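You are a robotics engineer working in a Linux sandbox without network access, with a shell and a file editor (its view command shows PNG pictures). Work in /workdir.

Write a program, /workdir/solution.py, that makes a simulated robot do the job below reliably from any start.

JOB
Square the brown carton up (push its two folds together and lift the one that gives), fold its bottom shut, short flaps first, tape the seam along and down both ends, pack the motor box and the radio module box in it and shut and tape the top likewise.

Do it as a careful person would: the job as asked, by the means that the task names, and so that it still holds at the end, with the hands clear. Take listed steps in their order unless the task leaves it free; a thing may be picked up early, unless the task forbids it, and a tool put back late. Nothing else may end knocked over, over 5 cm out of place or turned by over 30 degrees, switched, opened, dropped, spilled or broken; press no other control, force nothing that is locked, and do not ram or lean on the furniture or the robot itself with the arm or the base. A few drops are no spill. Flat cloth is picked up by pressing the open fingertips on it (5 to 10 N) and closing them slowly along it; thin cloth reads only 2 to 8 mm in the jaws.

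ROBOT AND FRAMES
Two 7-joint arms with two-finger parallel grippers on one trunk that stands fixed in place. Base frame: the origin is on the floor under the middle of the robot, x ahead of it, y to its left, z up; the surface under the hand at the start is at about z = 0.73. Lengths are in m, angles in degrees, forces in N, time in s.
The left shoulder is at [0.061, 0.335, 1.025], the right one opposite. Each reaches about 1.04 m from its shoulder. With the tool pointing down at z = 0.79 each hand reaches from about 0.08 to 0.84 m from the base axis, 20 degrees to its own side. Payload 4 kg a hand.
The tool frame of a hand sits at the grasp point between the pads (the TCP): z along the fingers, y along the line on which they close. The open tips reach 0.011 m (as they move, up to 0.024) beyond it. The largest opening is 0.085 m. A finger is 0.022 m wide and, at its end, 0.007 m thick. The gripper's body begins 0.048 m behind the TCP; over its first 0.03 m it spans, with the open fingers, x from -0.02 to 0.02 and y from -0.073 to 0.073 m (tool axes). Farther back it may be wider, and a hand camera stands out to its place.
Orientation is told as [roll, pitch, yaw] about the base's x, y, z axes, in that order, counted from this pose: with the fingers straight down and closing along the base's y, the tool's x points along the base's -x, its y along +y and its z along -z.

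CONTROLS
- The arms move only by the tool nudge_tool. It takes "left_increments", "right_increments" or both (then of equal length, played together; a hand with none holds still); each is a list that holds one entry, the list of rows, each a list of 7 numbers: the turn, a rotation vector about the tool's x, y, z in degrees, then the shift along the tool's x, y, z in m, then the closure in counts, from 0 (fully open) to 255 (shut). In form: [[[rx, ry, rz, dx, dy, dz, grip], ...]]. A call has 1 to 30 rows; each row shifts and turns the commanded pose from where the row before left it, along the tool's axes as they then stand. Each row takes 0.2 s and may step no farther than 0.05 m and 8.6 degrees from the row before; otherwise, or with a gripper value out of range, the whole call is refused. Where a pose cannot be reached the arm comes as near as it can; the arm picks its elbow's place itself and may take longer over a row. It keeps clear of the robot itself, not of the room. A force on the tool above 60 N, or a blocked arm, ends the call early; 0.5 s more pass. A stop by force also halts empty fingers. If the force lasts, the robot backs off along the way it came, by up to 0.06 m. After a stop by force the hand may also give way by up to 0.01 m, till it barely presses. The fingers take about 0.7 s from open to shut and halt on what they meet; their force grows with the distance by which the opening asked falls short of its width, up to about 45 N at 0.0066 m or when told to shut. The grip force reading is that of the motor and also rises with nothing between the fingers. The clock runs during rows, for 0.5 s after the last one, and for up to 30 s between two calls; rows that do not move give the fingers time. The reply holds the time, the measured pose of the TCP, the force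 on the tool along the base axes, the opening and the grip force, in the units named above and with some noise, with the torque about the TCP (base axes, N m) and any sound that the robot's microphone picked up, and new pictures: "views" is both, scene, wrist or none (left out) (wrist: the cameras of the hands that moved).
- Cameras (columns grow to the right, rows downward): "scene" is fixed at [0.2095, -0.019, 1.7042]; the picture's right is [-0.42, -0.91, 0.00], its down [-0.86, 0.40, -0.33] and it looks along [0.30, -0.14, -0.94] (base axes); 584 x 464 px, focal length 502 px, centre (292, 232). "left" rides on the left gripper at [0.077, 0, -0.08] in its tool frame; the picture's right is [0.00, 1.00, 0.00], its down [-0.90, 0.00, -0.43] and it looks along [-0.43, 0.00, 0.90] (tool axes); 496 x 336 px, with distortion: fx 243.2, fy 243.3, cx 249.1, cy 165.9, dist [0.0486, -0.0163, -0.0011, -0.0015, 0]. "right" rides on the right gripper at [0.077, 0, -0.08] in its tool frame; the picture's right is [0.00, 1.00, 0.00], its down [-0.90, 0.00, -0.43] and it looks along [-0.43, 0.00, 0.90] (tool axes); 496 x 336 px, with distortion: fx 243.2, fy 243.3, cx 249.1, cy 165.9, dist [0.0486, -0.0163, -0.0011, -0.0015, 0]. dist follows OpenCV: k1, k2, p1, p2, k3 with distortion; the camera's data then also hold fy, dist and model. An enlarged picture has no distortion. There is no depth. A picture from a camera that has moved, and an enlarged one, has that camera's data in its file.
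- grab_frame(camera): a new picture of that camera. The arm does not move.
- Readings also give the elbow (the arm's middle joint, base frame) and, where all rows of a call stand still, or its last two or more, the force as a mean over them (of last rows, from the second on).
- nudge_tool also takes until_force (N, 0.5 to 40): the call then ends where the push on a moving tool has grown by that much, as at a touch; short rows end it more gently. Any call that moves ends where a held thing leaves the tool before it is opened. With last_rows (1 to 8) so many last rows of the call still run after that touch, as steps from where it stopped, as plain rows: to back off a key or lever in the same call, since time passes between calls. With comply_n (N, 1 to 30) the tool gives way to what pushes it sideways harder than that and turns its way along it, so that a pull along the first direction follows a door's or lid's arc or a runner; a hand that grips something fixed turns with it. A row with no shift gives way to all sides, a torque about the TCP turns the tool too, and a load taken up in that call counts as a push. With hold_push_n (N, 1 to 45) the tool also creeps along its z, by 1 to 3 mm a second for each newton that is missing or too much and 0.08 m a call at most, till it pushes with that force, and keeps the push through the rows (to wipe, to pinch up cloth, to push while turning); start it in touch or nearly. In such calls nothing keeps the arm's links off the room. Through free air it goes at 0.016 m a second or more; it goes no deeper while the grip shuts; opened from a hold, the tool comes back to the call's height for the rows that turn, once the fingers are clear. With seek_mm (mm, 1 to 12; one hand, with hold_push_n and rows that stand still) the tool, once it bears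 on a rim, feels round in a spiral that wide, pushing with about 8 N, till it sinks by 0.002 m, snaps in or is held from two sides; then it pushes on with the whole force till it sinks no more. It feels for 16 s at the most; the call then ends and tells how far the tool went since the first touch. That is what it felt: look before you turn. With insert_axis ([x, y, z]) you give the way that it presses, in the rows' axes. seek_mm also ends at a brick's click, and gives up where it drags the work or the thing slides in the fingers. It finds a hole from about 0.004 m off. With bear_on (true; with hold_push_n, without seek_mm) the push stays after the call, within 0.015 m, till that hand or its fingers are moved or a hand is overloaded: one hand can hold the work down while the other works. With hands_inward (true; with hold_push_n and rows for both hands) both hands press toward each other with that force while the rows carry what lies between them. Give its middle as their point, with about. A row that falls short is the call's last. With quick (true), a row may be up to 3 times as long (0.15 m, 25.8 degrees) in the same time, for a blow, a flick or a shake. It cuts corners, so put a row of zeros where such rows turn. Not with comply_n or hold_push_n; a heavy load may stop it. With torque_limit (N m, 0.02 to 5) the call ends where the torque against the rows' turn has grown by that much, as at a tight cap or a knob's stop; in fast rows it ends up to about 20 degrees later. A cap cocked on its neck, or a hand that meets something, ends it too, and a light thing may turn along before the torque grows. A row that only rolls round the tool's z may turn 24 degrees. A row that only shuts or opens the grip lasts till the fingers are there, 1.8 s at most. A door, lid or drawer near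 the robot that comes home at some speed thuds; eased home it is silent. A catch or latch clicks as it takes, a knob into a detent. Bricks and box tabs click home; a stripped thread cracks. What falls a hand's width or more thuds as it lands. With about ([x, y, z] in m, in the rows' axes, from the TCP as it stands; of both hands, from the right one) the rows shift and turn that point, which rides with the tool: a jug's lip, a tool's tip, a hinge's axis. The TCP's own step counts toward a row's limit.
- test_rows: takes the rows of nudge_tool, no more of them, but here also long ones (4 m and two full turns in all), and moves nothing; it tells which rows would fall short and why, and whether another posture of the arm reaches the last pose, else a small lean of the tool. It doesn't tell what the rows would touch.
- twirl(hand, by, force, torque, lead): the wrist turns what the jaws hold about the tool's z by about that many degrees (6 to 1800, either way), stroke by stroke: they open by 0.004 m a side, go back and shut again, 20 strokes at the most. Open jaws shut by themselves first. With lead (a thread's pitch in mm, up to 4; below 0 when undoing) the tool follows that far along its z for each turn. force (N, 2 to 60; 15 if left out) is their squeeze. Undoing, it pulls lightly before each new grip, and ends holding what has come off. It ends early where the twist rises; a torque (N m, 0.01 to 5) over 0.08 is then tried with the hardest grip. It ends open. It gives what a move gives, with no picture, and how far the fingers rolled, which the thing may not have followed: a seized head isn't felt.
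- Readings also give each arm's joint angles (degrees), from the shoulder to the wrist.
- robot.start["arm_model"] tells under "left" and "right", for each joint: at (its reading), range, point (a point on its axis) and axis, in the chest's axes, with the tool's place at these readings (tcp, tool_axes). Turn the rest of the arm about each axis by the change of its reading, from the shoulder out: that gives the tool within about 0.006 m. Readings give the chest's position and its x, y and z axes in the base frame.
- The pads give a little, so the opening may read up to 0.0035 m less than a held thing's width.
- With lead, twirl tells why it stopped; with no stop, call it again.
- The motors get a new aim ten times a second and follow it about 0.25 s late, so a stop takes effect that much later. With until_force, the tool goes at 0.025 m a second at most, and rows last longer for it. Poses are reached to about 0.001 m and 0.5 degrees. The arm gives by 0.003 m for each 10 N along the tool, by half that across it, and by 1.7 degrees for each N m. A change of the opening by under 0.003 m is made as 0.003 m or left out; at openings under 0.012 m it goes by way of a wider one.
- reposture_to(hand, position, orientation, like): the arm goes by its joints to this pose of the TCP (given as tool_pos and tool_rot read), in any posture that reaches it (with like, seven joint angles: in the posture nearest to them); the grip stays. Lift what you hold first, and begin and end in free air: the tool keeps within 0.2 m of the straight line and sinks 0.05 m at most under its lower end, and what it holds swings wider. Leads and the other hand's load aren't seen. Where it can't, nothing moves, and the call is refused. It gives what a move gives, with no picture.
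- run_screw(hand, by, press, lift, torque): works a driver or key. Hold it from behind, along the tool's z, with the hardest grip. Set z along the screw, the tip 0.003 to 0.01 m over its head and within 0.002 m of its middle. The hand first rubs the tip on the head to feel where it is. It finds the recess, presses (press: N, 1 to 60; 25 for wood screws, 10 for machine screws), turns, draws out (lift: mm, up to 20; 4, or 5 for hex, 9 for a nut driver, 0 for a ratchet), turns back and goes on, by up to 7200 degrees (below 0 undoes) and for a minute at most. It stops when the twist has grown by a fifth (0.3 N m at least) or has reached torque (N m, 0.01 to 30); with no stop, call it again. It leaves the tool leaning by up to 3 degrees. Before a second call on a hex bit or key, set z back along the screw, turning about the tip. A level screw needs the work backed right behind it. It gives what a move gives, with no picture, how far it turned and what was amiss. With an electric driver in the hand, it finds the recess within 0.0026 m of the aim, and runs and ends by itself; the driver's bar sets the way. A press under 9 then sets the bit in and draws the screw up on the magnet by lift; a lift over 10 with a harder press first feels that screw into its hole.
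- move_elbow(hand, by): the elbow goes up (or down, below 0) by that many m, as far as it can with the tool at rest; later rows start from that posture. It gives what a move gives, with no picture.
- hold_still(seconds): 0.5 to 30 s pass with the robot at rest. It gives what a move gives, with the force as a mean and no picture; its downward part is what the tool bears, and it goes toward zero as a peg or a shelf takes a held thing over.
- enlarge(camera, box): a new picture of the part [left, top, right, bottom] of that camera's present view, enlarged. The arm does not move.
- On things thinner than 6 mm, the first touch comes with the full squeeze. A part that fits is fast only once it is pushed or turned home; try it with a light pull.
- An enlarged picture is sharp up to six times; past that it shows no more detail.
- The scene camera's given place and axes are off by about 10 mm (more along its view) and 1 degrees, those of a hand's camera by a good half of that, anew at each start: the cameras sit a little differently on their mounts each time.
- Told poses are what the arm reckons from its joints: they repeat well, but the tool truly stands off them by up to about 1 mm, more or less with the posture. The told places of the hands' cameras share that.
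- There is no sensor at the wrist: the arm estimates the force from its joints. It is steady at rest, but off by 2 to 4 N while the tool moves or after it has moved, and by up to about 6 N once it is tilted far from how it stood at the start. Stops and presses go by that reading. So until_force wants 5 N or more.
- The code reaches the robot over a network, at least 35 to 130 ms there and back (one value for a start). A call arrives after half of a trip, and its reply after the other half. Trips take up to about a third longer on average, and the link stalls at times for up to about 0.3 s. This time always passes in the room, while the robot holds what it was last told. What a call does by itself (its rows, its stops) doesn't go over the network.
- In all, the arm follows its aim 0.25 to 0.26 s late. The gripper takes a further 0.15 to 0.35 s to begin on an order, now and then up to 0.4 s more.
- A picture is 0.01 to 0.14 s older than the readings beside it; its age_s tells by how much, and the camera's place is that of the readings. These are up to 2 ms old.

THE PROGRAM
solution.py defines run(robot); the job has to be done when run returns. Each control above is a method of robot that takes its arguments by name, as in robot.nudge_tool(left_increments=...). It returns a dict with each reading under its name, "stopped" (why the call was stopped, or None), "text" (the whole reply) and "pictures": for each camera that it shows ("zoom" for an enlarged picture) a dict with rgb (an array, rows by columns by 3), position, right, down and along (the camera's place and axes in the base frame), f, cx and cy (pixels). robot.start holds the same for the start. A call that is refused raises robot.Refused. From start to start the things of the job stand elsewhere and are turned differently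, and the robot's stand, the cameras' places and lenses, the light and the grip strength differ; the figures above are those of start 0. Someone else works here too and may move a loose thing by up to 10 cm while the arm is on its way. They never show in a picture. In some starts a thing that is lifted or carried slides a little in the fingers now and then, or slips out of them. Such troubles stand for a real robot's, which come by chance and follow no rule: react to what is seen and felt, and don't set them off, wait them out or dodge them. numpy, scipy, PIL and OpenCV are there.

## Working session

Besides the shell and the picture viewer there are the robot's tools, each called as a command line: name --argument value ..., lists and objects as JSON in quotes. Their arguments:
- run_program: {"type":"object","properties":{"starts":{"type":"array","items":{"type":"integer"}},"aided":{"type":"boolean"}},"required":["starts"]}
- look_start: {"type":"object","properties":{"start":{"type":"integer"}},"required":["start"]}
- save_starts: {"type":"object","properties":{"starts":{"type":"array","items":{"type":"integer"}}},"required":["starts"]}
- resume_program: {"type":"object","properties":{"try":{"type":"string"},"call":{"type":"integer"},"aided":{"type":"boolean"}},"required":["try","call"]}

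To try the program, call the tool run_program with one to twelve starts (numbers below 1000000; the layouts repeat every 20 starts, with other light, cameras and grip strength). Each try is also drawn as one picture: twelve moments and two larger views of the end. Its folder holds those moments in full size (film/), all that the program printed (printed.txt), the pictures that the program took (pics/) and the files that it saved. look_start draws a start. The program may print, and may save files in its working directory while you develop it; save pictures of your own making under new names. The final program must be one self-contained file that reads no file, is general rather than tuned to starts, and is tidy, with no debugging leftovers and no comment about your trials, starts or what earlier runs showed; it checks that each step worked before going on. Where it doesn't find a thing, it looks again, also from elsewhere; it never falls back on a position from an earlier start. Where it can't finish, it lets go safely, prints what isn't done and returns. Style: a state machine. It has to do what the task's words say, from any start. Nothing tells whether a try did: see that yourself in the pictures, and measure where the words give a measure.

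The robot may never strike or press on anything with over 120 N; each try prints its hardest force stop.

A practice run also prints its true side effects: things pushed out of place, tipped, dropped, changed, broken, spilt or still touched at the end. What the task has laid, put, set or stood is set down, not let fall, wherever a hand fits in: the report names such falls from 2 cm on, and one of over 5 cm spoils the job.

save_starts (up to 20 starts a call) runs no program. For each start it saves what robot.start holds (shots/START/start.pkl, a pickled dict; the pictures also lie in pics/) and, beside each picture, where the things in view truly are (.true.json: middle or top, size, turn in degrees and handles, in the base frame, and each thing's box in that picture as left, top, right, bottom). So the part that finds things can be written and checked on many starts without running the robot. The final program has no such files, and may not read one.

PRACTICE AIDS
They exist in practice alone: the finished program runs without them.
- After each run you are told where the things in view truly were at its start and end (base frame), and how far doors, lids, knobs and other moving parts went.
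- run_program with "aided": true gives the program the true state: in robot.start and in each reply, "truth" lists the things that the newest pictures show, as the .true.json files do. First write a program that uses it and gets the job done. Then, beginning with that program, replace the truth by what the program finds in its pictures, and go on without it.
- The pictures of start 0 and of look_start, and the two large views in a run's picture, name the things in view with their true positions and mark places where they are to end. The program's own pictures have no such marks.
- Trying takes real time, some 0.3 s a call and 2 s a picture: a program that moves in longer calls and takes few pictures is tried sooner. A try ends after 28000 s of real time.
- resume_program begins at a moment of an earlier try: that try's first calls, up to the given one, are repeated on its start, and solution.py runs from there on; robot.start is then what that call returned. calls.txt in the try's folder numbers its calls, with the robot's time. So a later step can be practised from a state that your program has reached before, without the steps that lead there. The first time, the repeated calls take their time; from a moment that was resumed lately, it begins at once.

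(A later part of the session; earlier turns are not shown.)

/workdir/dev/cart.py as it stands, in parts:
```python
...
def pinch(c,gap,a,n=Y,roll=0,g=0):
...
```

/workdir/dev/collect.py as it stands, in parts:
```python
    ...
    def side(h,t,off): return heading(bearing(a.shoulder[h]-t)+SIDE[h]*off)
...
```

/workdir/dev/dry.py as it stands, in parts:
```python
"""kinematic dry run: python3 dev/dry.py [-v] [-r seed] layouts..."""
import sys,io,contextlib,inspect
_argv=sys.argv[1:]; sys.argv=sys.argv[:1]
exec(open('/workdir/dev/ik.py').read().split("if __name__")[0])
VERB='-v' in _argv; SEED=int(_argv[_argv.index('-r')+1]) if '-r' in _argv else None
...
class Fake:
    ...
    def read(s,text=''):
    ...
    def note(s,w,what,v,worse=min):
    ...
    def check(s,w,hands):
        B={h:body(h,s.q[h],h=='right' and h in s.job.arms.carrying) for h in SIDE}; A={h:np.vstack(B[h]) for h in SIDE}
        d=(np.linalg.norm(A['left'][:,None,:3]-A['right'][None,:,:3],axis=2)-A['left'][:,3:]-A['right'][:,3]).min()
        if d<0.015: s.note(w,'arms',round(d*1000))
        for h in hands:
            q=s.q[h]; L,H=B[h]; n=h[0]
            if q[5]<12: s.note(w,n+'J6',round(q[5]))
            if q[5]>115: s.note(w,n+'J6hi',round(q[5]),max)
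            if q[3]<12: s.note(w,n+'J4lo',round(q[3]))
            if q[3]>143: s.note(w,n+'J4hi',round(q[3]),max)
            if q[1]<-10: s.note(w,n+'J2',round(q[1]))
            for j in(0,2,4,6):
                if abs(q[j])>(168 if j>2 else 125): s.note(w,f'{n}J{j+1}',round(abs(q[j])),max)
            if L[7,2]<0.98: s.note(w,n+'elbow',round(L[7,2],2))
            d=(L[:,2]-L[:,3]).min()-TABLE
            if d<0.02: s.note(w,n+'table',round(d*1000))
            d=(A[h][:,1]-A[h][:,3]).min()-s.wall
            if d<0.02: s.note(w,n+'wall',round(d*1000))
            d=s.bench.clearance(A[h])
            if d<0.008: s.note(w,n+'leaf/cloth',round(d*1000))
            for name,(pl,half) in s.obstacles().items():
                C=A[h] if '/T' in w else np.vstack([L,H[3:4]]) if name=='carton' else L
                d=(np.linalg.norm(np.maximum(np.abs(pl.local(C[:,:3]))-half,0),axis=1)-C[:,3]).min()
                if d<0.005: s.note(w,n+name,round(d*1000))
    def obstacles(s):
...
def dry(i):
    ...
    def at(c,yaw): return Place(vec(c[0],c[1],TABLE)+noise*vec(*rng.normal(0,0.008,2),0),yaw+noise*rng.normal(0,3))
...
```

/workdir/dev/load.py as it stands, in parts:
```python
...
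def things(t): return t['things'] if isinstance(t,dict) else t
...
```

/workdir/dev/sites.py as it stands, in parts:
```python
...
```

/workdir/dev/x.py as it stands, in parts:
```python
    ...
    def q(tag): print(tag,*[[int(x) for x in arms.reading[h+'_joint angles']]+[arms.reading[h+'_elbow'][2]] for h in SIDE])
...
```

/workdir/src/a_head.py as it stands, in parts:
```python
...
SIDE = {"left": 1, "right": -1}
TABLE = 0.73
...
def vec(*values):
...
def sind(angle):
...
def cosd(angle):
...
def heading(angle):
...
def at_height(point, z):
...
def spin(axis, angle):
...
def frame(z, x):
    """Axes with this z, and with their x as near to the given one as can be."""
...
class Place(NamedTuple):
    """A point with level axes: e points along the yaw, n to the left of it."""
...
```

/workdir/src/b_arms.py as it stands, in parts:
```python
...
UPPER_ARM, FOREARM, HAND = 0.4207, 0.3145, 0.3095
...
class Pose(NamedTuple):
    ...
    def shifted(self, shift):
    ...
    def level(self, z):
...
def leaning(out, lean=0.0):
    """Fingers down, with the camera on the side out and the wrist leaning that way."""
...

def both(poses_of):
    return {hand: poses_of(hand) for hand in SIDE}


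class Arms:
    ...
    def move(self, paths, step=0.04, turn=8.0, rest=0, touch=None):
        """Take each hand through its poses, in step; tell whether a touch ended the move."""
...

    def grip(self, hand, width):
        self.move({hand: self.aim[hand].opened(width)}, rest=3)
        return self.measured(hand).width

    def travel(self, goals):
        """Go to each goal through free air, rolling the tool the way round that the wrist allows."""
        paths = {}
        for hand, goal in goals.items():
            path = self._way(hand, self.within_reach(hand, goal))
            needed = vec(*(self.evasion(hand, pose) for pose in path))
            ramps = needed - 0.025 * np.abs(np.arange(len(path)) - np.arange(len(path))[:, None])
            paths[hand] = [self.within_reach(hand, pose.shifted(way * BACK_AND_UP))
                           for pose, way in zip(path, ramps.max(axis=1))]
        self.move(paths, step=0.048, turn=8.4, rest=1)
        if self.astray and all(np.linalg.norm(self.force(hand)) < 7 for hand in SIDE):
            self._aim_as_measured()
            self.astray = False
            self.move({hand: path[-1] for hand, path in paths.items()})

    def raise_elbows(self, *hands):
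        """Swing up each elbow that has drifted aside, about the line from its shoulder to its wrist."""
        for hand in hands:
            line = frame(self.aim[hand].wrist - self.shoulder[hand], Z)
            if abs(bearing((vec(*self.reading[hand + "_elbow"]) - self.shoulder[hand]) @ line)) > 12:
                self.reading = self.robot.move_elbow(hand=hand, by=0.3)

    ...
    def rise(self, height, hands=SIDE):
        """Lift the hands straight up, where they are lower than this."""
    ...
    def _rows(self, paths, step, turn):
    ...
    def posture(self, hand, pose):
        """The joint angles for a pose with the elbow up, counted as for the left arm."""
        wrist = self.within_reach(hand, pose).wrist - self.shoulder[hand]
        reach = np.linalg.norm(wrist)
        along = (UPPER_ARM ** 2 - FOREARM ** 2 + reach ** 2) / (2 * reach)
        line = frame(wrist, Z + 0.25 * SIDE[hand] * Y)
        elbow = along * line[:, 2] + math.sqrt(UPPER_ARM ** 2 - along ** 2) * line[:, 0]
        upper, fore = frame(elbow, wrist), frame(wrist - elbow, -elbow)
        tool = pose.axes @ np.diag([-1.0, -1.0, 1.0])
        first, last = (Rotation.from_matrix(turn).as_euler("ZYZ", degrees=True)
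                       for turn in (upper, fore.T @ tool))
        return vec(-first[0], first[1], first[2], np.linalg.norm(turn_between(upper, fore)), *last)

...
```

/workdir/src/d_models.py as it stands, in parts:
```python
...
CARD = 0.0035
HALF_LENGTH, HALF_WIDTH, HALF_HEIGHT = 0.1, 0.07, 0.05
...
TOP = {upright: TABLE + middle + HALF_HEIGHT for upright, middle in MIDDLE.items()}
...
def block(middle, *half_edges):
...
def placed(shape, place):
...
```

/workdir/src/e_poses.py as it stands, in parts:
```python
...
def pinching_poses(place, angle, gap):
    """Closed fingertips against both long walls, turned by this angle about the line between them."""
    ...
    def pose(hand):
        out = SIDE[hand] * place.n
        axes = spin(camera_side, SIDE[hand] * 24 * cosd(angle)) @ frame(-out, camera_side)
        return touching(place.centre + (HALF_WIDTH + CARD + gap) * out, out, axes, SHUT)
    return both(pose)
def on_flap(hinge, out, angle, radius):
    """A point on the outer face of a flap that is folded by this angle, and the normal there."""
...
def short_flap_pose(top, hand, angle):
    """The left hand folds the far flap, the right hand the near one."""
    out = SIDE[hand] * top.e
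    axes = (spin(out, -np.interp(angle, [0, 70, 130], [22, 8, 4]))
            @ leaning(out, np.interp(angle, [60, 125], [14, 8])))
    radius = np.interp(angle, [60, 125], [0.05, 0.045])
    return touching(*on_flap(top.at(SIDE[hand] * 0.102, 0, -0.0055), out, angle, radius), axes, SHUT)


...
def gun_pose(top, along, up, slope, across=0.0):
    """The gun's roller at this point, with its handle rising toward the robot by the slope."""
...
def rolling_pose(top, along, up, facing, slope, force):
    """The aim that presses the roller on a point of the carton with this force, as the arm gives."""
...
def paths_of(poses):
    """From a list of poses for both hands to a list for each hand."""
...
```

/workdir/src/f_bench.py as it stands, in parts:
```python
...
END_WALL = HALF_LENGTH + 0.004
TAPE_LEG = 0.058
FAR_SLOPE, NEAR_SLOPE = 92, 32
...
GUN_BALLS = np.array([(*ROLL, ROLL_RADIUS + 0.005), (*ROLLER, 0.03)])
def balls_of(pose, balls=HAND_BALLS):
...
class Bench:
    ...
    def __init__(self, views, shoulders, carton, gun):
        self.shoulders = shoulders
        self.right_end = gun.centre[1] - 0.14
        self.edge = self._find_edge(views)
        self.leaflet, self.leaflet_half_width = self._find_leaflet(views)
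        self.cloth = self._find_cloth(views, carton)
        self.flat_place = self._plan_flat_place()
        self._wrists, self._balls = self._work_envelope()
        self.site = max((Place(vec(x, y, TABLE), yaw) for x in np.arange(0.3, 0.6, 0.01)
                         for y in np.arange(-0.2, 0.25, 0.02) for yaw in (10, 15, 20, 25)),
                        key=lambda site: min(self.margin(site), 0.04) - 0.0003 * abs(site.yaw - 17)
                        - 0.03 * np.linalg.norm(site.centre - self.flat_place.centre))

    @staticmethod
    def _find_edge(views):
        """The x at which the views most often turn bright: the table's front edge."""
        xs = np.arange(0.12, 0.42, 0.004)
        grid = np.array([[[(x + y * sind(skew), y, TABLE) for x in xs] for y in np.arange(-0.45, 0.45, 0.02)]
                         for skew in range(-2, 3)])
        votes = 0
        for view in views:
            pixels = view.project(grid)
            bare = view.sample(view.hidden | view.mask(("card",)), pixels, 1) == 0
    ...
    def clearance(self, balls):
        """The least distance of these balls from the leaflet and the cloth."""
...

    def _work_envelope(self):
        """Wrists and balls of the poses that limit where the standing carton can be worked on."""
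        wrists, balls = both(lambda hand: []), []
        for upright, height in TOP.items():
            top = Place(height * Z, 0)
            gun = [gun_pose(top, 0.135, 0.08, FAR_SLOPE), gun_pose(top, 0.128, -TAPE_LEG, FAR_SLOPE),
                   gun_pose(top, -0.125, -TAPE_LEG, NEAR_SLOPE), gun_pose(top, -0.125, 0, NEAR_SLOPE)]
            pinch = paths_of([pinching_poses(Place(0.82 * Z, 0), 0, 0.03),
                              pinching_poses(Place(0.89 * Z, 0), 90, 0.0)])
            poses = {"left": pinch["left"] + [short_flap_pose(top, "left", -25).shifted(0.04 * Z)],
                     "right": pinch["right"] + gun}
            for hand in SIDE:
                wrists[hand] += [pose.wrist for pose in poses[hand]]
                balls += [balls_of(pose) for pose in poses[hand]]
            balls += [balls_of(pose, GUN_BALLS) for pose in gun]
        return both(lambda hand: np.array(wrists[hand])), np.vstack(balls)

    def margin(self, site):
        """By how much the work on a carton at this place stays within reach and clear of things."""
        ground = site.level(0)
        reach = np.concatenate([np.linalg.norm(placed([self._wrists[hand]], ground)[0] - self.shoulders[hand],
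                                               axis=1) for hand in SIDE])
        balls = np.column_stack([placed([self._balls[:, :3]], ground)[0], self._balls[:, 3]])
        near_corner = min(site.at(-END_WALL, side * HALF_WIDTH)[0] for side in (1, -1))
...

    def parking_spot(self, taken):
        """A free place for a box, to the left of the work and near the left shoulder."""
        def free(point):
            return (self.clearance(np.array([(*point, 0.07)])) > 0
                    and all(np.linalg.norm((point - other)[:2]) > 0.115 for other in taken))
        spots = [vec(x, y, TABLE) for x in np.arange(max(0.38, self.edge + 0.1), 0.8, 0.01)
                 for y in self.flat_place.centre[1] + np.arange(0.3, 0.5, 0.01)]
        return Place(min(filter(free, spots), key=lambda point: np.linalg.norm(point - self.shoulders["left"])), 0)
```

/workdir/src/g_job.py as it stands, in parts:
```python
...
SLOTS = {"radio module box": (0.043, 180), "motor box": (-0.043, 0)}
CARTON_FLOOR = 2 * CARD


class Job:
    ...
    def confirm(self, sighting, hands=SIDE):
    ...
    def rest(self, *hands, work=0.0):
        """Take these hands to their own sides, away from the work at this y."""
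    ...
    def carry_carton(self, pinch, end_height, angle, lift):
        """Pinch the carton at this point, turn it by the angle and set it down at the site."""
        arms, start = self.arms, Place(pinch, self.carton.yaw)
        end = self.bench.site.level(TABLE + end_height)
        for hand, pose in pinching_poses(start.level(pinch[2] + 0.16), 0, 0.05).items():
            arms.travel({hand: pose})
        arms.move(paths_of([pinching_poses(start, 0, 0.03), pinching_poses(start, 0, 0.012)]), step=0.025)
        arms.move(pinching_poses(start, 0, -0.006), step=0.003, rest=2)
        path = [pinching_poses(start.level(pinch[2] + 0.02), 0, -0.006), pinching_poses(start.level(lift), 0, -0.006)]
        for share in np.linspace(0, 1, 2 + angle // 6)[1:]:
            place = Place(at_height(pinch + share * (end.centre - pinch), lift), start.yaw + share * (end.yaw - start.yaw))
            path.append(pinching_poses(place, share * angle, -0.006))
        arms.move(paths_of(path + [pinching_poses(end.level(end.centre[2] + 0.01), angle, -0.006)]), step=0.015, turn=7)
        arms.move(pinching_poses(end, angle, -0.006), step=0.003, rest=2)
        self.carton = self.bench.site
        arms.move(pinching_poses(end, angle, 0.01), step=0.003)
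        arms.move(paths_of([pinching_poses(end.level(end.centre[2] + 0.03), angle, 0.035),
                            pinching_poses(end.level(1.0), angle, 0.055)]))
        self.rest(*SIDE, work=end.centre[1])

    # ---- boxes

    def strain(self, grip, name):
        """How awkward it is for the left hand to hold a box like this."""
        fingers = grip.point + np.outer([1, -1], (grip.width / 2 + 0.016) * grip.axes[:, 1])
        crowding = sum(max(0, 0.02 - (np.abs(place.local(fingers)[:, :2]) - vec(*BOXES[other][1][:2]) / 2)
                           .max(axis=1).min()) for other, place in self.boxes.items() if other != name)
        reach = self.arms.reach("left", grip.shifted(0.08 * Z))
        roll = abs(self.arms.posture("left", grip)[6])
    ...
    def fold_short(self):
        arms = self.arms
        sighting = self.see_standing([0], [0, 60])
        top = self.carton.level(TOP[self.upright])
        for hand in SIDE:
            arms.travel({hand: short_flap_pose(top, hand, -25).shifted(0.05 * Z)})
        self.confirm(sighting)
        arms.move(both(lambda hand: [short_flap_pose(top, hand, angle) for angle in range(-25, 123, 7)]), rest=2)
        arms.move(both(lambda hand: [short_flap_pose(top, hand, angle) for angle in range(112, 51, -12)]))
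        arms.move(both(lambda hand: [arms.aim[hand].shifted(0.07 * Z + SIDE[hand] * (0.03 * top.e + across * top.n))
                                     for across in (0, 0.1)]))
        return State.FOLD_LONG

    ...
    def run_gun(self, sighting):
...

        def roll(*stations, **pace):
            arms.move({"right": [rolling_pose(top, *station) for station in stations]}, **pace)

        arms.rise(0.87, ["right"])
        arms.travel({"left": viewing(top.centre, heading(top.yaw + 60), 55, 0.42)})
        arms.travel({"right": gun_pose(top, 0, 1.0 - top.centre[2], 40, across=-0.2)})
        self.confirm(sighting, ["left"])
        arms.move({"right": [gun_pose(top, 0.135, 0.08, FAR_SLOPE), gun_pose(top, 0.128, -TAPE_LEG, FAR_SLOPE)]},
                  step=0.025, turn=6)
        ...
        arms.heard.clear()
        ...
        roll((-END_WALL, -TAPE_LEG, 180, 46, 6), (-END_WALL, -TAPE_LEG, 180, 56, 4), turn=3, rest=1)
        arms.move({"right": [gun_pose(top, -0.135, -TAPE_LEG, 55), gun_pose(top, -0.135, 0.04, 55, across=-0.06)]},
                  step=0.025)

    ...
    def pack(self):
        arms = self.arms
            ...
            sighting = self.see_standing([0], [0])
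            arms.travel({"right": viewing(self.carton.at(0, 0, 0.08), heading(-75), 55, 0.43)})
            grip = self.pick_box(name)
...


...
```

```bash
cd /workdir && cat > dev/ed.py <<'E'
def sub(f,a,b,n=1):
    f='/workdir/'+f if not f.startswith('/') else f
    s=open(f).read(); assert s.count(a)>=1,(f,a); assert n==0 or s.count(a)==1,('multi',f,a); s=s.replace(a,b); open(f,'w').write(s)
A,B,C,D,E,F,G=['src/'+x+'.py' for x in 'a_head b_arms c_vision d_models e_poses f_bench g_job'.split()]
E
python3 - <<'EOF'
exec(open('/workdir/dev/ed.py').read())
sub(F,"for y in np.arange(-0.2, 0.25, 0.02) for yaw in (10, 15, 20, 25)),","for y in np.arange(-0.16, 0.1, 0.01) for yaw in range(11, 24, 3)),")
sub(G,'''        for hand, pose in pinching_poses(start.level(pinch[2] + 0.16), 0, 0.05).items():
            arms.travel({hand: pose})
''','''        for hand, pose in pinching_poses(start.level(pinch[2] + 0.16), 0, 0.035).items():
            arms.travel({hand: pose})
            arms.raise_elbows(hand)
''')
sub(G,'''pinching_poses(end.level(1.0), angle, 0.055)]))''','''pinching_poses(end.level(1.0), angle, 0.035)]))
        arms.raise_elbows(*SIDE)''')
sub(G,'''        arms.rise(0.87, ["right"])
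''','''        arms.rise(1.0, ["right"])
''')
sub(G,'''        arms.travel({"right": gun_pose(top, 0, 1.0 - top.centre[2], 40, across=-0.2)})
        self.confirm(sighting, ["left"])
''','''        arms.travel({"right": gun_pose(top, 0, 1.04 - top.centre[2], 40)})
        arms.raise_elbows("right")
        self.confirm(sighting, ["left"])
''')
sub(G,"gun_pose(top, -0.135, 0.04, 55, across=-0.06)]","gun_pose(top, -0.135, 0.04, 55)]")
sub(G,'''        arms.travel({"right": gun_pose(top, 0, 1.0 - top.centre[2], 40, across=-0.2)})
        self.put_down''','''        arms.travel({"right": gun_pose(top, -0.04, 1.04 - top.centre[2], 40)})
        arms.raise_elbows("right")
        arms.travel({"right": arms.carrying["right"].level(1.0)})
        self.put_down''')
sub(G,"heading(-75), 55, 0.43)","heading(-60), 45, 0.42)")
EOF
python3 dev/sites.py | awk '{print $1,$(NF-4),$(NF-3),$(NF-2),$(NF-1),$NF}' | tr '\n' ';'; echo; python3 dev/dry.py 0 7 14 | grep -v 'pack.*lcarton' | cut -c1-170
```

```text
0 [ 0.46 -0.12] 17 0.042;1 [ 0.41 -0.16] 17 0.014;2 [ 0.49 -0.07] 17 0.029;3 [ 0.42 -0.16] 17 0.024;4 [ 0.45 -0.14] 17 0.041;5 [ 0.44 -0.13] 17 0.025;6 [ 0.46 -0.09] 20 0.024;7 [ 0.38 -0.16] 17 -0.01;8 [ 0.42 -0.16] 17 0.021;9 [ 0.49 -0.05] 17 0.026;10 0.47 -0.1 ] 17 0.04;11 0.47 -0.1 ] 17 0.04;12 [ 0.47 -0.02] 20 0.026;13 [ 0.48 -0.07] 17 0.032;14 [ 0.46 -0.06] 20 0.019;15 [ 0.48 -0.07] 17 0.025;16 [0.47 0. ] 20 0.023;17 [ 0.47 -0.09] 17 0.033;18 [ 0.42 -0.15] 17 0.016;19 [ 0.47 -0.11] 17 0.039;
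== 0: site [ 0.46 -0.12] 17 m=0.042 flat [ 0.46  -0.117] t=617 calls=222 []
     square:298/lower:134 lleaf/cloth=6
     square:299 lleaf/cloth=7
     stand:318/carry_carton:163/T lJ6=12
     stand:318/carry_carton:164 lJ6=12
     stand:318/carry_carton:175 rJ6hi=116
     fold_short:328 rJ7=175
     fold_short:329 rJ7=174
     fold_short:330 rJ7=174 rSHORT=16
     fold_long:347 lcarton=1
     tape:361/run_gun:399/T lcarton=2
     tape:362/return_gun:415/T rcarton=2
     turn:435/carry_carton:171 lJ4hi=143
     turn:435/carry_carton:175 rJ6hi=116 lJ6=11
     turn:435/carry_carton:177 lJ6=11
     U.fold_short:328 rJ7=173
     U.fold_short:329 rJ7=172
     U.fold_short:330 rJ7=172
     U.fold_long:347 lcarton=1
     U.tape:361/run_gun:399/T lcarton=2
== 7: site [ 0.38 -0.16] 17 m=-0.010 flat [0.39  0.033] t=651 calls=225 []
     align:270 rJ6=11
     align:275 rJ6=11
     square:298/lower:134 lleaf/cloth=6
     square:299 lleaf/cloth=7
     square:302 rJ6=8
     square:304 rJ6=9
     stand:318/carry_carton:163/T rwall=-85
     stand:318/carry_carton:164 rwall=-82
     stand:318/carry_carton:171 lJ4hi=144
     stand:318/carry_carton:175 lSHORT=47 lJ5=175 lelbow=0.82 lleaf/cloth=-4 rwall=14 rJ6hi=116
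     stand:318/carry_carton:177 lJ5=174 lelbow=0.97
     stand:318/carry_carton:178/rest:115/T lJ4hi=145 lJ5=174 rJ6hi=116 rwall=-2 lJ6=-99
     stand:318/carry_carton:178/rest:118 lREPOSTURE=0.42
     fold_short:326/T rJ2=-19
     fold_short:328 rJ2=-17 rJ7=174 rSHORT=5
     fold_short:329 rJ2=-15
     fold_short:330 rJ2=-24
     fold_long:345/T lJ7=168
     fold_long:347 lJ7=170 lcarton=1
     fold_long:349 lJ7=170
     tape:360/pick_gun:374/T rwall=7
     tape:360/pick_gun:376/take:139 rwall=-2
     tape:360/pick_gun:376/take:140/lower:134 rwall=-13
     tape:360/pick_gun:376/take:141 rwall=-13
     tape:361/run_gun:385 rwall=-9
     tape:361/run_gun:387/T rwall=-51
     tape:361/run_gun:388 rwall=-48 rJ6hi=117
     tape:361/run_gun:390 rJ6hi=116
     tape:361/run_gun:399/T lcarton=2
     tape:361/run_gun:406/roll:383 rwall=7
     tape:361/run_gun:407/roll:383 rwall=17
     tape:362/return_gun:415/T rcarton=2 rJ6hi=116
     tape:362/return_gun:417/T rJ6hi=115
     check_tape:423/T rwall=9
     turn:435/carry_carton:163/T lJ6=-29
     turn:435/carry_carton:164 lJ6=-55
     turn:435/carry_carton:165 lJ6=-64 lJ4hi=145 lSHORT=5
     turn:435/carry_carton:166 lJ6=-55
     turn:435/carry_carton:171 lJ6=-83 lelbow=0.78 lleaf/cloth=-40 ltable=5 lJ4hi=145 lSHORT=32
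     turn:435/carry_carton:172 lJ6=-58 lelbow=0.92
     turn:435/carry_carton:174 lJ6=-58 lelbow=0.92
     turn:435/carry_carton:175 lSHORT=28 lJ6=-55 lelbow=0.93 lJ7=173 rJ6hi=117 lJ4hi=143
     turn:435/carry_carton:177 lJ6=-41 lJ4hi=143 lJ7=175 rJ6hi=116
     turn:435/carry_carton:178/rest:115/T lJ6=-29
     U.fold_short:328 rSHORT=54 rJ2=-37 rJ4hi=144
     U.fold_short:329 rJ2=-35
     U.fold_short:330 rJ2=-21
     U.fold_long:344/T rwall=-2
     U.fold_long:347 lcarton=1
     U.fold_long:348 rwall=0
     U.fold_long:353 rwall=18
     U.tape:357/see_standing:99/rest:115/T lJ3=126
     U.tape:357/see_standing:99/T rwall=17
     U.tape:360/pick_gun:366/T rwall=-43
     U.tape:360/pick_gun:368/T rwall=-77
     U.tape:360/pick_gun:374/T rwall=-90
     U.tape:360/pick_gun:376/take:139 rwall=-97
     U.tape:360/pick_gun:376/take:140/lower:134 rwall=-105
     U.tape:360/pick_gun:376/take:141 rwall=-105
     U.tape:361/run_gun:385 rwall=-102
     U.tape:361/run_gun:387/T rwall=-137
     U.tape:361/run_gun:388 rwall=-136
     U.tape:361/run_gun:390 rleaf/cloth=7
     U.tape:361/run_gun:399/T lJ7=174 lJ6=11 lcarton=2
     U.tape:361/run_gun:400 lJ6=4 lJ7=175
     U.tape:361/run_gun:401/roll:383 rwall=-67
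     U.tape:361/run_gun:403 rwall=-79
     U.tape:361/run_gun:405/roll:383 rwall=-78
     U.tape:361/run_gun:406/roll:383 rwall=-92
     U.tape:361/run_gun:407/roll:383 rwall=-84
     U.tape:361/run_gun:408 rwall=-41
     U.tape:362/return_gun:413 lJ6=8 lJ7=175
== 14: site [ 0.46 -0.07] 20 m=0.020 flat [0.45  0.083] t=625 calls=222 []
     square:298/lower:134 lleaf/cloth=6
     square:299 lleaf/cloth=7
     stand:318/carry_carton:175 rJ6hi=116 lJ4hi=143
     fold_short:328 rJ7=175
     fold_short:329 rJ7=174
     fold_short:330 rJ7=173 rJ1=131
     fold_long:336/see_standing:99/rest:115/T rJ1=136 rJ2=-45 rwall=-37
     fold_long:336/see_standing:99/rest:118 rREPOSTURE=0.2
     fold_long:347 lcarton=1
     tape:361/run_gun:387/T rwall=-3
     tape:361/run_gun:388 rwall=1
     tape:361/run_gun:399/T lcarton=2
     tape:362/return_gun:415/T rcarton=2
     turn:435/carry_carton:171 lJ4hi=145 lSHORT=18 lelbow=0.91 lJ5=175
     turn:435/carry_carton:175 lJ5=175 lJ6=9
     turn:435/carry_carton:177 lJ6=9 lJ5=174
     U.fold_short:328 rJ7=175
     U.fold_short:329 rJ7=174
     U.fold_short:330 rJ7=174
     U.fold_long:347 lcarton=1
     U.tape:361/run_gun:399/T lcarton=2/workdir/src/b_arms.py:205: UserWarning: Gimbal lock detected. Setting third angle to zero since it is not possible to uniquely determine all angles.
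  self.reading = self.robot.nudge_tool(
/workdir/src/b_arms.py:159: UserWarning: Gimbal lock detected. Setting third angle to zero since it is not possible to uniquely determine all angles.
  self.reading = self.robot.move_elbow(hand=hand, by=0.3)
```

```bash
cd /workdir && python3 - <<'EOF'
exec(open('/workdir/dev/ed.py').read())
sub(B,'''        self.move(paths, step=0.048, turn=8.4, rest=1)
''','''        self.sweep(paths, step=0.048, turn=8.4)
''')
sub(B,'''    def grip(self, hand, width):''','''    def sweep(self, paths, step, turn):
        """A long move, made in parts between which the elbows are kept up."""
        rows = self._rows(paths, step, turn)
        for part in np.array_split(range(len(rows)), math.ceil(len(rows) / 7)):
            self.move(paths_of([rows[index] for index in part]), 1.01 * step, 1.01 * turn)
            self.raise_elbows(*paths)

    def grip(self, hand, width):''')
sub(B,"@ line)) > 12:","@ line)) > 15:")
sub(G,'''            arms.travel({hand: pose})
            arms.raise_elbows(hand)
''','''            arms.travel({hand: pose})
''')
sub(G,'''        arms.raise_elbows("right")
''','',0)
sub(G,"arms.move(paths_of(path + [pinching","arms.sweep(paths_of(path + [pinching")
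sub('dev/dry.py','import sys,io,contextlib,inspect','import sys,io,contextlib,inspect,warnings; warnings.simplefilter("ignore")')
sub('dev/dry.py',"if d<0.008: s.note(w,n+'leaf/cloth'","if d<0.005: s.note(w,n+'leaf/cloth'")
sub('dev/dry.py',"if d<0.005: s.note(w,n+name,round(d*1000))","if d<0.0 and not (name=='carton' and 'pack' in w and h=='left' and '/T' not in w): s.note(w,n+name,round(d*1000))")
sub('dev/dry.py',"if q[5]>115:","if q[5]>116.5:")
sub('dev/dry.py',"if q[5]<12:","if q[5]<5:")
sub('dev/dry.py',"if q[3]>143:","if q[3]>144:")
sub('dev/dry.py',"s.t+=3\n","s.t+=3; s.calls+=1\n")
EOF
python3 dev/dry.py 0 7 14 | cut -c1-170
```

```text
== 0: site [ 0.46 -0.12] 17 m=0.042 flat [ 0.46  -0.117] t=708 calls=335 []
     survey:244/T arms=9
     fold_short:327 rJ7=175
     fold_short:328 rJ7=174
     fold_short:329 rJ7=174 rSHORT=15
     U.fold_short:329 rJ7=172
== 7: site [ 0.38 -0.16] 17 m=-0.010 flat [0.39  0.033] t=735 calls=348 []
     stand:317/carry_carton:174 lSHORT=46 lelbow=0.83 rwall=14 lJ5=172 rJ6hi=117
     stand:317/carry_carton:176 lJ5=172
     stand:317/carry_carton:177/rest:115/T lJ4hi=145 lJ5=175 rwall=-2
     fold_short:325/T rJ2=-19
     fold_short:327 rJ2=-17 rJ7=174 rSHORT=5
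     fold_short:328 rJ2=-15
     fold_short:329 rJ2=-24
     tape:360/run_gun:404/roll:382 rwall=-2
     tape:360/run_gun:405/roll:382 rwall=8
     check_tape:420/T rwall=9
     turn:432/carry_carton:164 lJ4hi=145 lSHORT=7 lJ5=175 lJ7=174
     turn:432/carry_carton:165 lJ5=175 lJ7=173
     turn:432/carry_carton:170 lJ5=175 lJ4hi=145 lSHORT=31 lelbow=0.78 ltable=4 lleaf/cloth=-41
     turn:432/carry_carton:173 lJ4hi=144
     turn:432/carry_carton:174 lSHORT=20 lJ4hi=144 lJ5=174
     turn:432/carry_carton:176 lJ5=172 lJ4hi=145
     U.fold_short:327 rSHORT=54 rJ2=-37 rJ4hi=144
     U.fold_short:328 rJ2=-35
     U.fold_short:329 rJ2=-21
     U.tape:360/run_gun:398 lJ6=4
     U.tape:360/run_gun:399/roll:382 rwall=-38
     U.tape:360/run_gun:401 rwall=-52
     U.tape:360/run_gun:403/roll:382 rwall=-50
     U.tape:360/run_gun:404/roll:382 rwall=-63
     U.tape:360/run_gun:405/roll:382 rwall=-55
     U.tape:360/run_gun:406 rwall=-8
== 14: site [ 0.46 -0.07] 20 m=0.020 flat [0.45  0.083] t=732 calls=345 []
     fold_short:327 rJ7=175
     fold_short:328 rJ7=174
     fold_short:329 rJ7=173 rJ1=131
     fold_long:335/see_standing:99/rest:115/T rJ1=169 rJ2=-21 rJ3=166
     fold_long:335/see_standing:99/rest:118 rREPOSTURE=0.08
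     turn:432/carry_carton:170 lJ4hi=145 lSHORT=18 lelbow=0.91 lJ5=175
     U.fold_short:327 rJ7=170
     U.fold_short:328 rJ7=170
     U.fold_short:329 rJ7=171
     U.tape:361/return_gun:413/T rJ6hi=117
```

```bash
cd /workdir && python3 - <<'EOF'
exec(open('/workdir/dev/ed.py').read())
sub(E,'''        axes = spin(camera_side, SIDE[hand] * 24 * cosd(angle)) @ frame(-out, camera_side)
''','''        tilt = {"left": 12, "right": -24}[hand] * cosd(angle) + place.yaw * sind(angle)
        axes = spin(camera_side, tilt) @ frame(-out, camera_side)
''')
sub(E,'''    axes = (spin(out, -np.interp(angle, [0, 70, 130], [22, 8, 4]))
            @ leaning(out, np.interp(angle, [60, 125], [14, 8])))
''','''    axes = spin(top.e, -np.interp(angle, [0, 70, 130], [22, 8, 4])) @ leaning(out, 6)
''')
s=open('/workdir/'+G).read()
a=s.index('        arms, start = self.arms, Place(pinch'); b=s.index('    # ---- boxes')
s=s[:a]+'''        arms, start = self.arms, Place(pinch, self.carton.yaw)
        end = self.bench.site.level(TABLE + end_height)
        for hand, pose in pinching_poses(Place(pinch + 0.16 * Z, start.yaw / 4), 0, 0.04).items():
            arms.travel({hand: pose})
        arms.move(paths_of([pinching_poses(start, 0, gap) for gap in (0.03, 0.012)]), step=0.025)
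        arms.move(pinching_poses(start, 0, -SQUEEZE), step=0.003, rest=2)
        stations = [(start.level(pinch[2] + 0.015), 0)]
        stations += [(Place(at_height(pinch + share * (end.centre - pinch), lift), start.yaw / 4), share * angle)
                     for share in np.linspace(0, 1, 2 + angle // 6)]
        stations += [(end.level(end.centre[2] + 0.012), angle)]
        arms.sweep(paths_of([pinching_poses(*station, -SQUEEZE) for station in stations]), step=0.015, turn=7)
        arms.move(pinching_poses(end, angle, -SQUEEZE), step=0.003, rest=2)
        self.carton = self.bench.site
        arms.move(pinching_poses(end, angle, 0.01), step=0.003)
        arms.move(paths_of([pinching_poses(end.level(end.centre[2] + 0.03), angle, 0.035),
                            pinching_poses(Place(at_height(end.centre, 1.0), end.yaw / 4), angle, 0.04)]))
        self.rest(*SIDE, work=end.centre[1])

'''+s[b:]
open('/workdir/'+G,'w').write(s)
sub(G,'CARTON_FLOOR = 2 * CARD\n','CARTON_FLOOR = 2 * CARD\nSQUEEZE = 0.006\n')
sub(G,'''        arms.move(both(lambda hand: [arms.aim[hand].shifted(0.07 * Z + SIDE[hand] * (0.03 * top.e + across * top.n))
                                     for across in (0, 0.1)]))
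''','''        arms.move(both(lambda hand: arms.aim[hand].shifted(0.06 * Z)))
''')
sub(G,'''            arms.move({"right": [rolling_pose(top, *station) for station in stations]}, **pace)
''','''            arms.raise_elbows("right")
            arms.move({"right": [rolling_pose(top, *station) for station in stations]}, **pace)
''')
sub(F,'''            pinch = paths_of([pinching_poses(Place(0.82 * Z, 0), 0, 0.03),
                              pinching_poses(Place(0.89 * Z, 0), 90, 0.0)])
''','''            pinch = paths_of([pinching_poses(Place(0.84 * Z, 0), 0, 0.035)])
''')
EOF
python3 dev/dry.py 0 7 14 1 3 5 | cut -c1-170
```

```text
== 0: site [ 0.46 -0.12] 17 m=0.042 flat [ 0.46  -0.117] t=719 calls=343 []
     survey:244/T arms=9
     tape:359/run_gun:386/T rJ6hi=117
     tape:360/return_gun:413/T rJ6hi=117
== 7: site [ 0.38 -0.16] 17 m=-0.007 flat [0.39  0.033] t=746 calls=351 []
     stand:317/carry_carton:175 rwall=-10
     stand:317/carry_carton:177/rest:116/T rwall=-23
     tape:359/run_gun:404/roll:382 rwall=-3
     tape:359/run_gun:405/roll:382 rwall=8
     check_tape:420/T rwall=9
     turn:432/carry_carton:164/T rwall=17
     turn:432/carry_carton:165 lJ4hi=144
     turn:432/carry_carton:175 lSHORT=21 lJ5=175 lelbow=0.88 lJ4hi=145 rwall=17
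     turn:432/carry_carton:177/rest:116/T lJ5=175 rwall=17 lJ6=-96 lJ7=175
     turn:432/carry_carton:177/rest:119 lREPOSTURE=0.41
     U.tape:359/run_gun:398 lJ6=4
     U.tape:359/run_gun:399/roll:382 rwall=-15
     U.tape:359/run_gun:401 rwall=-31
     U.tape:359/run_gun:403/roll:382 rwall=-29
     U.tape:359/run_gun:404/roll:382 rwall=-40
     U.tape:359/run_gun:405/roll:382 rwall=-31
     U.tape:359/run_gun:406 rwall=18
== 14: site [ 0.45 -0.06] 20 m=0.022 flat [0.45  0.083] t=710 calls=341 []
== 1: site [ 0.41 -0.15] 17 m=0.014 flat [ 0.46  -0.067] t=715 calls=340 []
== 3: site [ 0.42 -0.16] 17 m=0.025 flat [ 0.45  -0.067] t=712 calls=340 []
     survey:244/T arms=13
== 5: site [ 0.44 -0.13] 17 m=0.025 flat [0.46  0.033] t=710 calls=337 []
     stand:317/carry_carton:175 rwall=20
     stand:317/carry_carton:177/rest:116/T rwall=7
     U.tape:359/run_gun:404/roll:382 rwall=17
```

```bash
cd /workdir && python3 dev/dry.py -v 7 2>&1 | grep -E '^(U.tape.*run_gun|turn:.*carry)' | awk '{$1=$1};1' | cut -c1-150
```

```text
turn:432/carry_carton:164/T l[-2, 25, -24, 111, -61, 49, -8]
turn:432/carry_carton:164/T l[-15, 43, -34, 135, -103, 54, 89]
turn:432/carry_carton:164/T elbow l [10, 37, 1, 136, -102, 77, 83]
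turn:432/carry_carton:164/T r[-40, 29, -21, 99, -31, 83, 5]
turn:432/carry_carton:164/T r[-55, 40, -29, 107, -35, 79, 49]
turn:432/carry_carton:164/T elbow r [-34, 35, 1, 108, -44, 91, 63]
turn:432/carry_carton:165 l[19, 74, -6, 141, -131, 97, 121] r[-26, 58, -1, 98, -42, 81, 72]
turn:432/carry_carton:166 l[21, 73, -7, 139, -134, 95, 118] r[-25, 58, -2, 100, -43, 79, 73]
turn:432/carry_carton:171 l[14, 52, -4, 132, -113, 76, 96] r[-31, 43, 0, 115, -49, 78, 72]
turn:432/carry_carton:171 l[8, 55, -8, 124, -100, 73, 49] r[-25, 55, 4, 103, -47, 95, 35]
turn:432/carry_carton:171 l[5, 63, -12, 123, -99, 78, 21] r[-25, 63, 9, 107, -54, 101, 12]
turn:432/carry_carton:171 l[3, 67, -17, 129, -108, 78, -1] r[-24, 60, 19, 120, -62, 100, -11]
turn:432/carry_carton:171 elbow l [17, 64, 0, 129, -111, 95, -7]
turn:432/carry_carton:171 elbow r [-37, 59, 1, 120, -58, 87, -19]
turn:432/carry_carton:171 l[15, 59, -4, 135, -118, 87, -39] r[-29, 46, 11, 125, -61, 83, -55]
turn:432/carry_carton:171 l[11, 52, -8, 132, -113, 73, -82] r[-17, 44, 18, 115, -54, 88, -100]
turn:432/carry_carton:171 l[18, 72, -11, 140, -135, 91, -58] r[-14, 57, 14, 101, -51, 89, -98]
turn:432/carry_carton:172 l[18, 74, -11, 139, -134, 92, -57] r[-14, 59, 14, 101, -51, 88, -98]
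turn:432/carry_carton:174 l[16, 75, -9, 141, -131, 94, -56] r[-15, 59, 15, 99, -50, 89, -98]
turn:432/carry_carton:175 l[-37, 74, -84, 134, -174, 9, -14] r[-20, 34, 21, 107, -48, 101, -111]
turn:432/carry_carton:177/rest:116/T l[-51, 60, -92, 126, -158, -18, 2] r[-22, 26, 16, 101, -41, 95, -79]
turn:432/carry_carton:177/rest:116/T elbow l [-52, 56, -89, 126, -175, -17, 18]
turn:432/carry_carton:177/rest:116/T l[-58, 53, -99, 114, -156, -45, 42] r[-22, 20, 10, 96, -32, 89, -45]
turn:432/carry_carton:177/rest:116/T elbow l [-60, 43, -90, 114, -175, -42, 61]
turn:432/carry_carton:177/rest:116/T l[-58, 46, -96, 100, -155, -66, 90] r[-22, 16, 4, 92, -21, 84, -11]
turn:432/carry_carton:177/rest:116/T elbow l [-58, 32, -79, 100, -175, -61, 111]
turn:432/carry_carton:177/rest:116/T l[-58, 35, -86, 92, -155, -78, 143] r[-21, 14, -2, 89, -8, 80, 22]
turn:432/carry_carton:177/rest:116/T elbow l [-49, 20, -59, 92, -175, -73, 164]
turn:432/carry_carton:177/rest:116/T l[-55, 43, -97, 89, -136, -95, 170] r[-20, 13, -6, 88, 1, 78, 44]
turn:432/carry_carton:177/rest:116/T elbow l [-56, 39, -91, 89, -140, -91, 175]
U.tape:359/run_gun:384 r[-24, 20, -1, 89, 0, 69, 15]
U.tape:359/run_gun:385/T l[-3, 20, -14, 95, -40, 72, -72]
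U.tape:359/run_gun:386/T r[-35, 19, -4, 90, -27, 104, 17]
U.tape:359/run_gun:386/T r[-36, 18, -8, 121, -51, 115, 17]
U.tape:359/run_gun:388 r[-10, 64, -4, 76, -67, 102, -38]
U.tape:359/run_gun:390/T l[32, 20, -17, 94, -5, 51, -90]
U.tape:359/run_gun:390/T l[62, 40, -14, 69, 20, 71, -96]
U.tape:359/run_gun:391 l[62, 46, -12, 77, 22, 58, -100]
U.tape:359/run_gun:393/roll:382 r[-11, 62, -4, 83, -65, 101, -34]
U.tape:359/run_gun:394/roll:382 r[-14, 51, -3, 95, -63, 102, -32]
U.tape:359/run_gun:394/roll:382 r[-14, 51, -3, 95, -63, 102, -32]
U.tape:359/run_gun:396 l[57, 25, -15, 102, 20, 53, -100]
U.tape:359/run_gun:397/T l[49, 21, -7, 113, 5, 27, -126]
U.tape:359/run_gun:397/T l[25, 27, -23, 118, -21, 10, -130]
U.tape:359/run_gun:398 l[30, 36, -21, 115, -21, 3, -130]
U.tape:359/run_gun:399/roll:382 r[-26, 44, -5, 120, -50, 96, 9]
U.tape:359/run_gun:399/roll:382 r[-45, 51, -4, 137, -30, 80, 51]
U.tape:359/run_gun:399/roll:382 r[-51, 55, -3, 139, -23, 74, 61]
U.tape:359/run_gun:401 r[-54, 58, -1, 140, -20, 71, 63]
U.tape:359/run_gun:403/roll:382 r[-51, 56, -3, 139, -24, 74, 61]
U.tape:359/run_gun:404/roll:382 r[-51, 65, -3, 136, -25, 68, 64]
U.tape:359/run_gun:405/roll:382 r[-38, 56, -1, 133, -35, 81, 38]
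U.tape:359/run_gun:406 r[-42, 37, 0, 138, -29, 93, 33]
```

```bash
cd /workdir && python3 - <<'EOF'
exec(open('/workdir/dev/ed.py').read())
sub(E,'''        tilt = {"left": 12, "right": -24}[hand] * cosd(angle) + place.yaw * sind(angle)
        axes = spin(camera_side, tilt) @ frame(-out, camera_side)
''','''        axes = spin(camera_side, SIDE[hand] * 20 * cosd(angle) + place.yaw * sind(angle)) @ frame(-out, camera_side)
''')
sub(E,'''    """The left hand folds the far flap, the right hand the near one."""
    out = SIDE[hand] * top.e
    axes = spin(top.e, -np.interp(angle, [0, 70, 130], [22, 8, 4])) @ leaning(out, 6)
''','''    """Each hand folds the flap at the end that is turned to its side."""
    far_side = np.sign(top.yaw)
    out = far_side * SIDE[hand] * top.e
    axes = spin(top.e, -far_side * np.interp(angle, [0, 70, 130], [22, 8, 4])) @ leaning(out, 6)
''')
sub(E,"on_flap(top.at(SIDE[hand] * 0.102, 0, -0.0055), out,","on_flap(top.at(0, 0, -0.0055) + 0.102 * out, out,")
sub(B,'''def both(poses_of):''','''def elbow_for(wrist):
    """The highest place of the elbow for a place of the wrist, both counted from the shoulder."""
    reach = np.linalg.norm(wrist, axis=-1, keepdims=True)
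    line = wrist / reach
    along = np.clip((UPPER_ARM ** 2 - FOREARM ** 2 + reach ** 2) / (2 * reach), 0, UPPER_ARM)
    return along * line + (Z - line[..., 2:] * line) * np.sqrt((UPPER_ARM ** 2 - along ** 2) / (1 - line[..., 2:] ** 2))


def both(poses_of):''')
sub(B,'''        reach = np.linalg.norm(wrist)
        along = (UPPER_ARM ** 2 - FOREARM ** 2 + reach ** 2) / (2 * reach)
        line = frame(wrist, Z + 0.25 * SIDE[hand] * Y)
        elbow = along * line[:, 2] + math.sqrt(UPPER_ARM ** 2 - along ** 2) * line[:, 0]
''','''        elbow = elbow_for(wrist)
''')
s=open('/workdir/'+F).read()
a=s.index('        self.site = max('); b=s.index('    @staticmethod\n    def _find_edge')
s=s[:a]+'''        self.site = max((Place(vec(x, y, TABLE), yaw) for x in np.arange(0.36, 0.55, 0.01)
                         for y in np.arange(-0.16, 0.2, 0.01) for yaw in (-14, -11, -8, 14, 17, 20)),
                        key=lambda site: min(self.margin(site), 0.04) - 0.0003 * abs(site.yaw - 17)
                        - 0.03 * np.linalg.norm(site.centre - self.flat_place.centre))

'''+s[b:]
a=s.index('    def _work_envelope'); b=s.index('    def parking_spot')
s=s[:a]+'''    def _work_envelope(self):
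        """Wrists and balls of the poses that limit where the standing carton can be worked on."""
        pinch = paths_of([pinching_poses(Place(0.82 * Z, 0), 0, 0.03), pinching_poses(Place(0.885 * Z, 0), 90, 0.03)])
        gun = [gun_pose(Place(height * Z, 0), *station) for height in TOP.values() for station in (
            (0.135, 0.08, FAR_SLOPE), (0.128, -TAPE_LEG, FAR_SLOPE), (-0.06, 0.012, 49),
            (-0.125, 0, NEAR_SLOPE), (-0.125, -TAPE_LEG, NEAR_SLOPE))]
        poses = {"left": pinch["left"][:1], "right": pinch["right"] + gun}
        corners = np.column_stack([block(TABLE * Z, END_WALL * X, HALF_WIDTH * Y, 0 * Z), np.full(8, 0.01)])
        balls = [balls_of(pose) for pose in pinch["left"] + poses["right"]] + [balls_of(pose, GUN_BALLS) for pose in gun]
        return both(lambda hand: np.array([pose.wrist for pose in poses[hand]])), np.vstack(balls + [corners])

    def margin(self, site):
        """By how much the work on a carton at this place stays within reach and clear of things."""
        ground = site.level(0)
        wrists = both(lambda hand: placed([self._wrists[hand]], ground)[0] - self.shoulders[hand])
        reach = np.linalg.norm(np.vstack(list(wrists.values())), axis=1)
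        rightmost = self.shoulders["right"][1] + np.minimum(wrists["right"], elbow_for(wrists["right"]))[:, 1].min()
        balls = np.column_stack([placed([self._balls[:, :3]], ground)[0], self._balls[:, 3]])
        near_corner = min(site.at(-END_WALL, side * HALF_WIDTH)[0] for side in (1, -1))
        return min(reach.min() - 0.245, 0.728 - reach.max(), self.clearance(balls) + 0.01,
                   near_corner - self.edge + 0.005, rightmost - 0.05 - self.right_end)

'''+s[b:]
open('/workdir/'+F,'w').write(s)
EOF
python3 dev/sites.py | sed 's/.*site//' | cat -n | awk '{$1=$1-1};1' | tr '\n' ';'; echo; python3 dev/dry.py 7 5 14 1 | cut -c1-170
```

```text
0 [ 0.46 -0.12] 17 0.042;1 [ 0.42 -0.14] 17 0.018;2 [ 0.49 -0.12] 14 0.037;3 [ 0.44 -0.14] 17 0.022;4 [ 0.46 -0.13] 17 0.043;5 [ 0.45 -0.11] 20 0.024;6 [ 0.46 -0.05] 20 0.029;7 [0.4 0.19] -8 0.012;8 [ 0.44 -0.16] 14 0.026;9 [ 0.49 -0.04] 17 0.025;10 [ 0.47 -0.1 ] 17 0.04;11 [ 0.47 -0.1 ] 17 0.04;12 [ 0.47 -0.02] 20 0.026;13 [ 0.48 -0.07] 17 0.03;14 [ 0.46 -0.04] 20 0.024;15 [ 0.49 -0.1 ] 14 0.035;16 [0.47 0.01] 20 0.021;17 [ 0.48 -0.07] 17 0.032;18 [ 0.42 -0.16] 17 0.022;19 [ 0.48 -0.1 ] 17 0.039;
== 7: site [0.4  0.19] -8 m=0.012 flat [0.39  0.033] t=822 calls=389 []
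     tape:359/run_gun:385/T lSHORT=137
     tape:359/run_gun:390/T lSHORT=29
     tape:359/run_gun:399/roll:382 rJ5=175 rSHORT=3 rJ4hi=144
     tape:359/run_gun:401 rSHORT=4 rJ4hi=145 rJ5=175 rJ1=131 relbow=0.78 rJ3=133 rtable=-1
     tape:359/run_gun:403/roll:381 rJ4hi=145 rJ3=130 rJ5=175 relbow=0.78 rtable=2 rJ1=126
     tape:359/run_gun:403/roll:382 rSHORT=14 rJ4hi=145 rJ1=125 rJ5=175 relbow=0.78 rJ3=138 rtable=-3
     tape:359/run_gun:404/roll:381 rJ4hi=145 rJ3=138 rJ5=175 relbow=0.78 rtable=0
     tape:359/run_gun:404/roll:382 rSHORT=39 rJ4hi=145 rJ3=136 rJ5=175 relbow=0.78 rtable=-1 rJ1=125
     tape:359/run_gun:405/roll:381 rJ4hi=145 rJ1=132 rJ3=125 rJ5=175 relbow=0.78 rtable=3
     tape:359/run_gun:405/roll:382 rSHORT=3 rJ5=173
     tape:359/run_gun:406 rJ5=169
     tape:360/return_gun:412/T lSHORT=47
     check_tape:420/T lJ6hi=117
     turn:432/carry_carton:172 lleaf/cloth=2
     turn:432/carry_carton:174 lleaf/cloth=2
     U.tape:359/run_gun:385/T lSHORT=118
     U.tape:359/run_gun:399/roll:382 rJ5=174
     U.tape:359/run_gun:401 rJ5=175
     U.tape:359/run_gun:403/roll:381 rJ5=175
     U.tape:359/run_gun:403/roll:382 rJ5=175
     U.tape:359/run_gun:404/roll:382 rJ5=171
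     U.tape:359/run_gun:406 rJ5=170
     U.tape:360/return_gun:413/T rJ5=169
== 5: site [ 0.45 -0.11] 20 m=0.024 flat [0.46  0.033] t=701 calls=336 []
     tape:359/run_gun:386/T rJ6hi=117
     tape:360/return_gun:413/T rJ6hi=117
== 14: site [ 0.46 -0.04] 20 m=0.024 flat [0.45  0.083] t=719 calls=344 []
== 1: site [ 0.42 -0.14] 17 m=0.018 flat [ 0.46  -0.067] t=702 calls=336 []
     tape:359/run_gun:386/T rJ6hi=117
```

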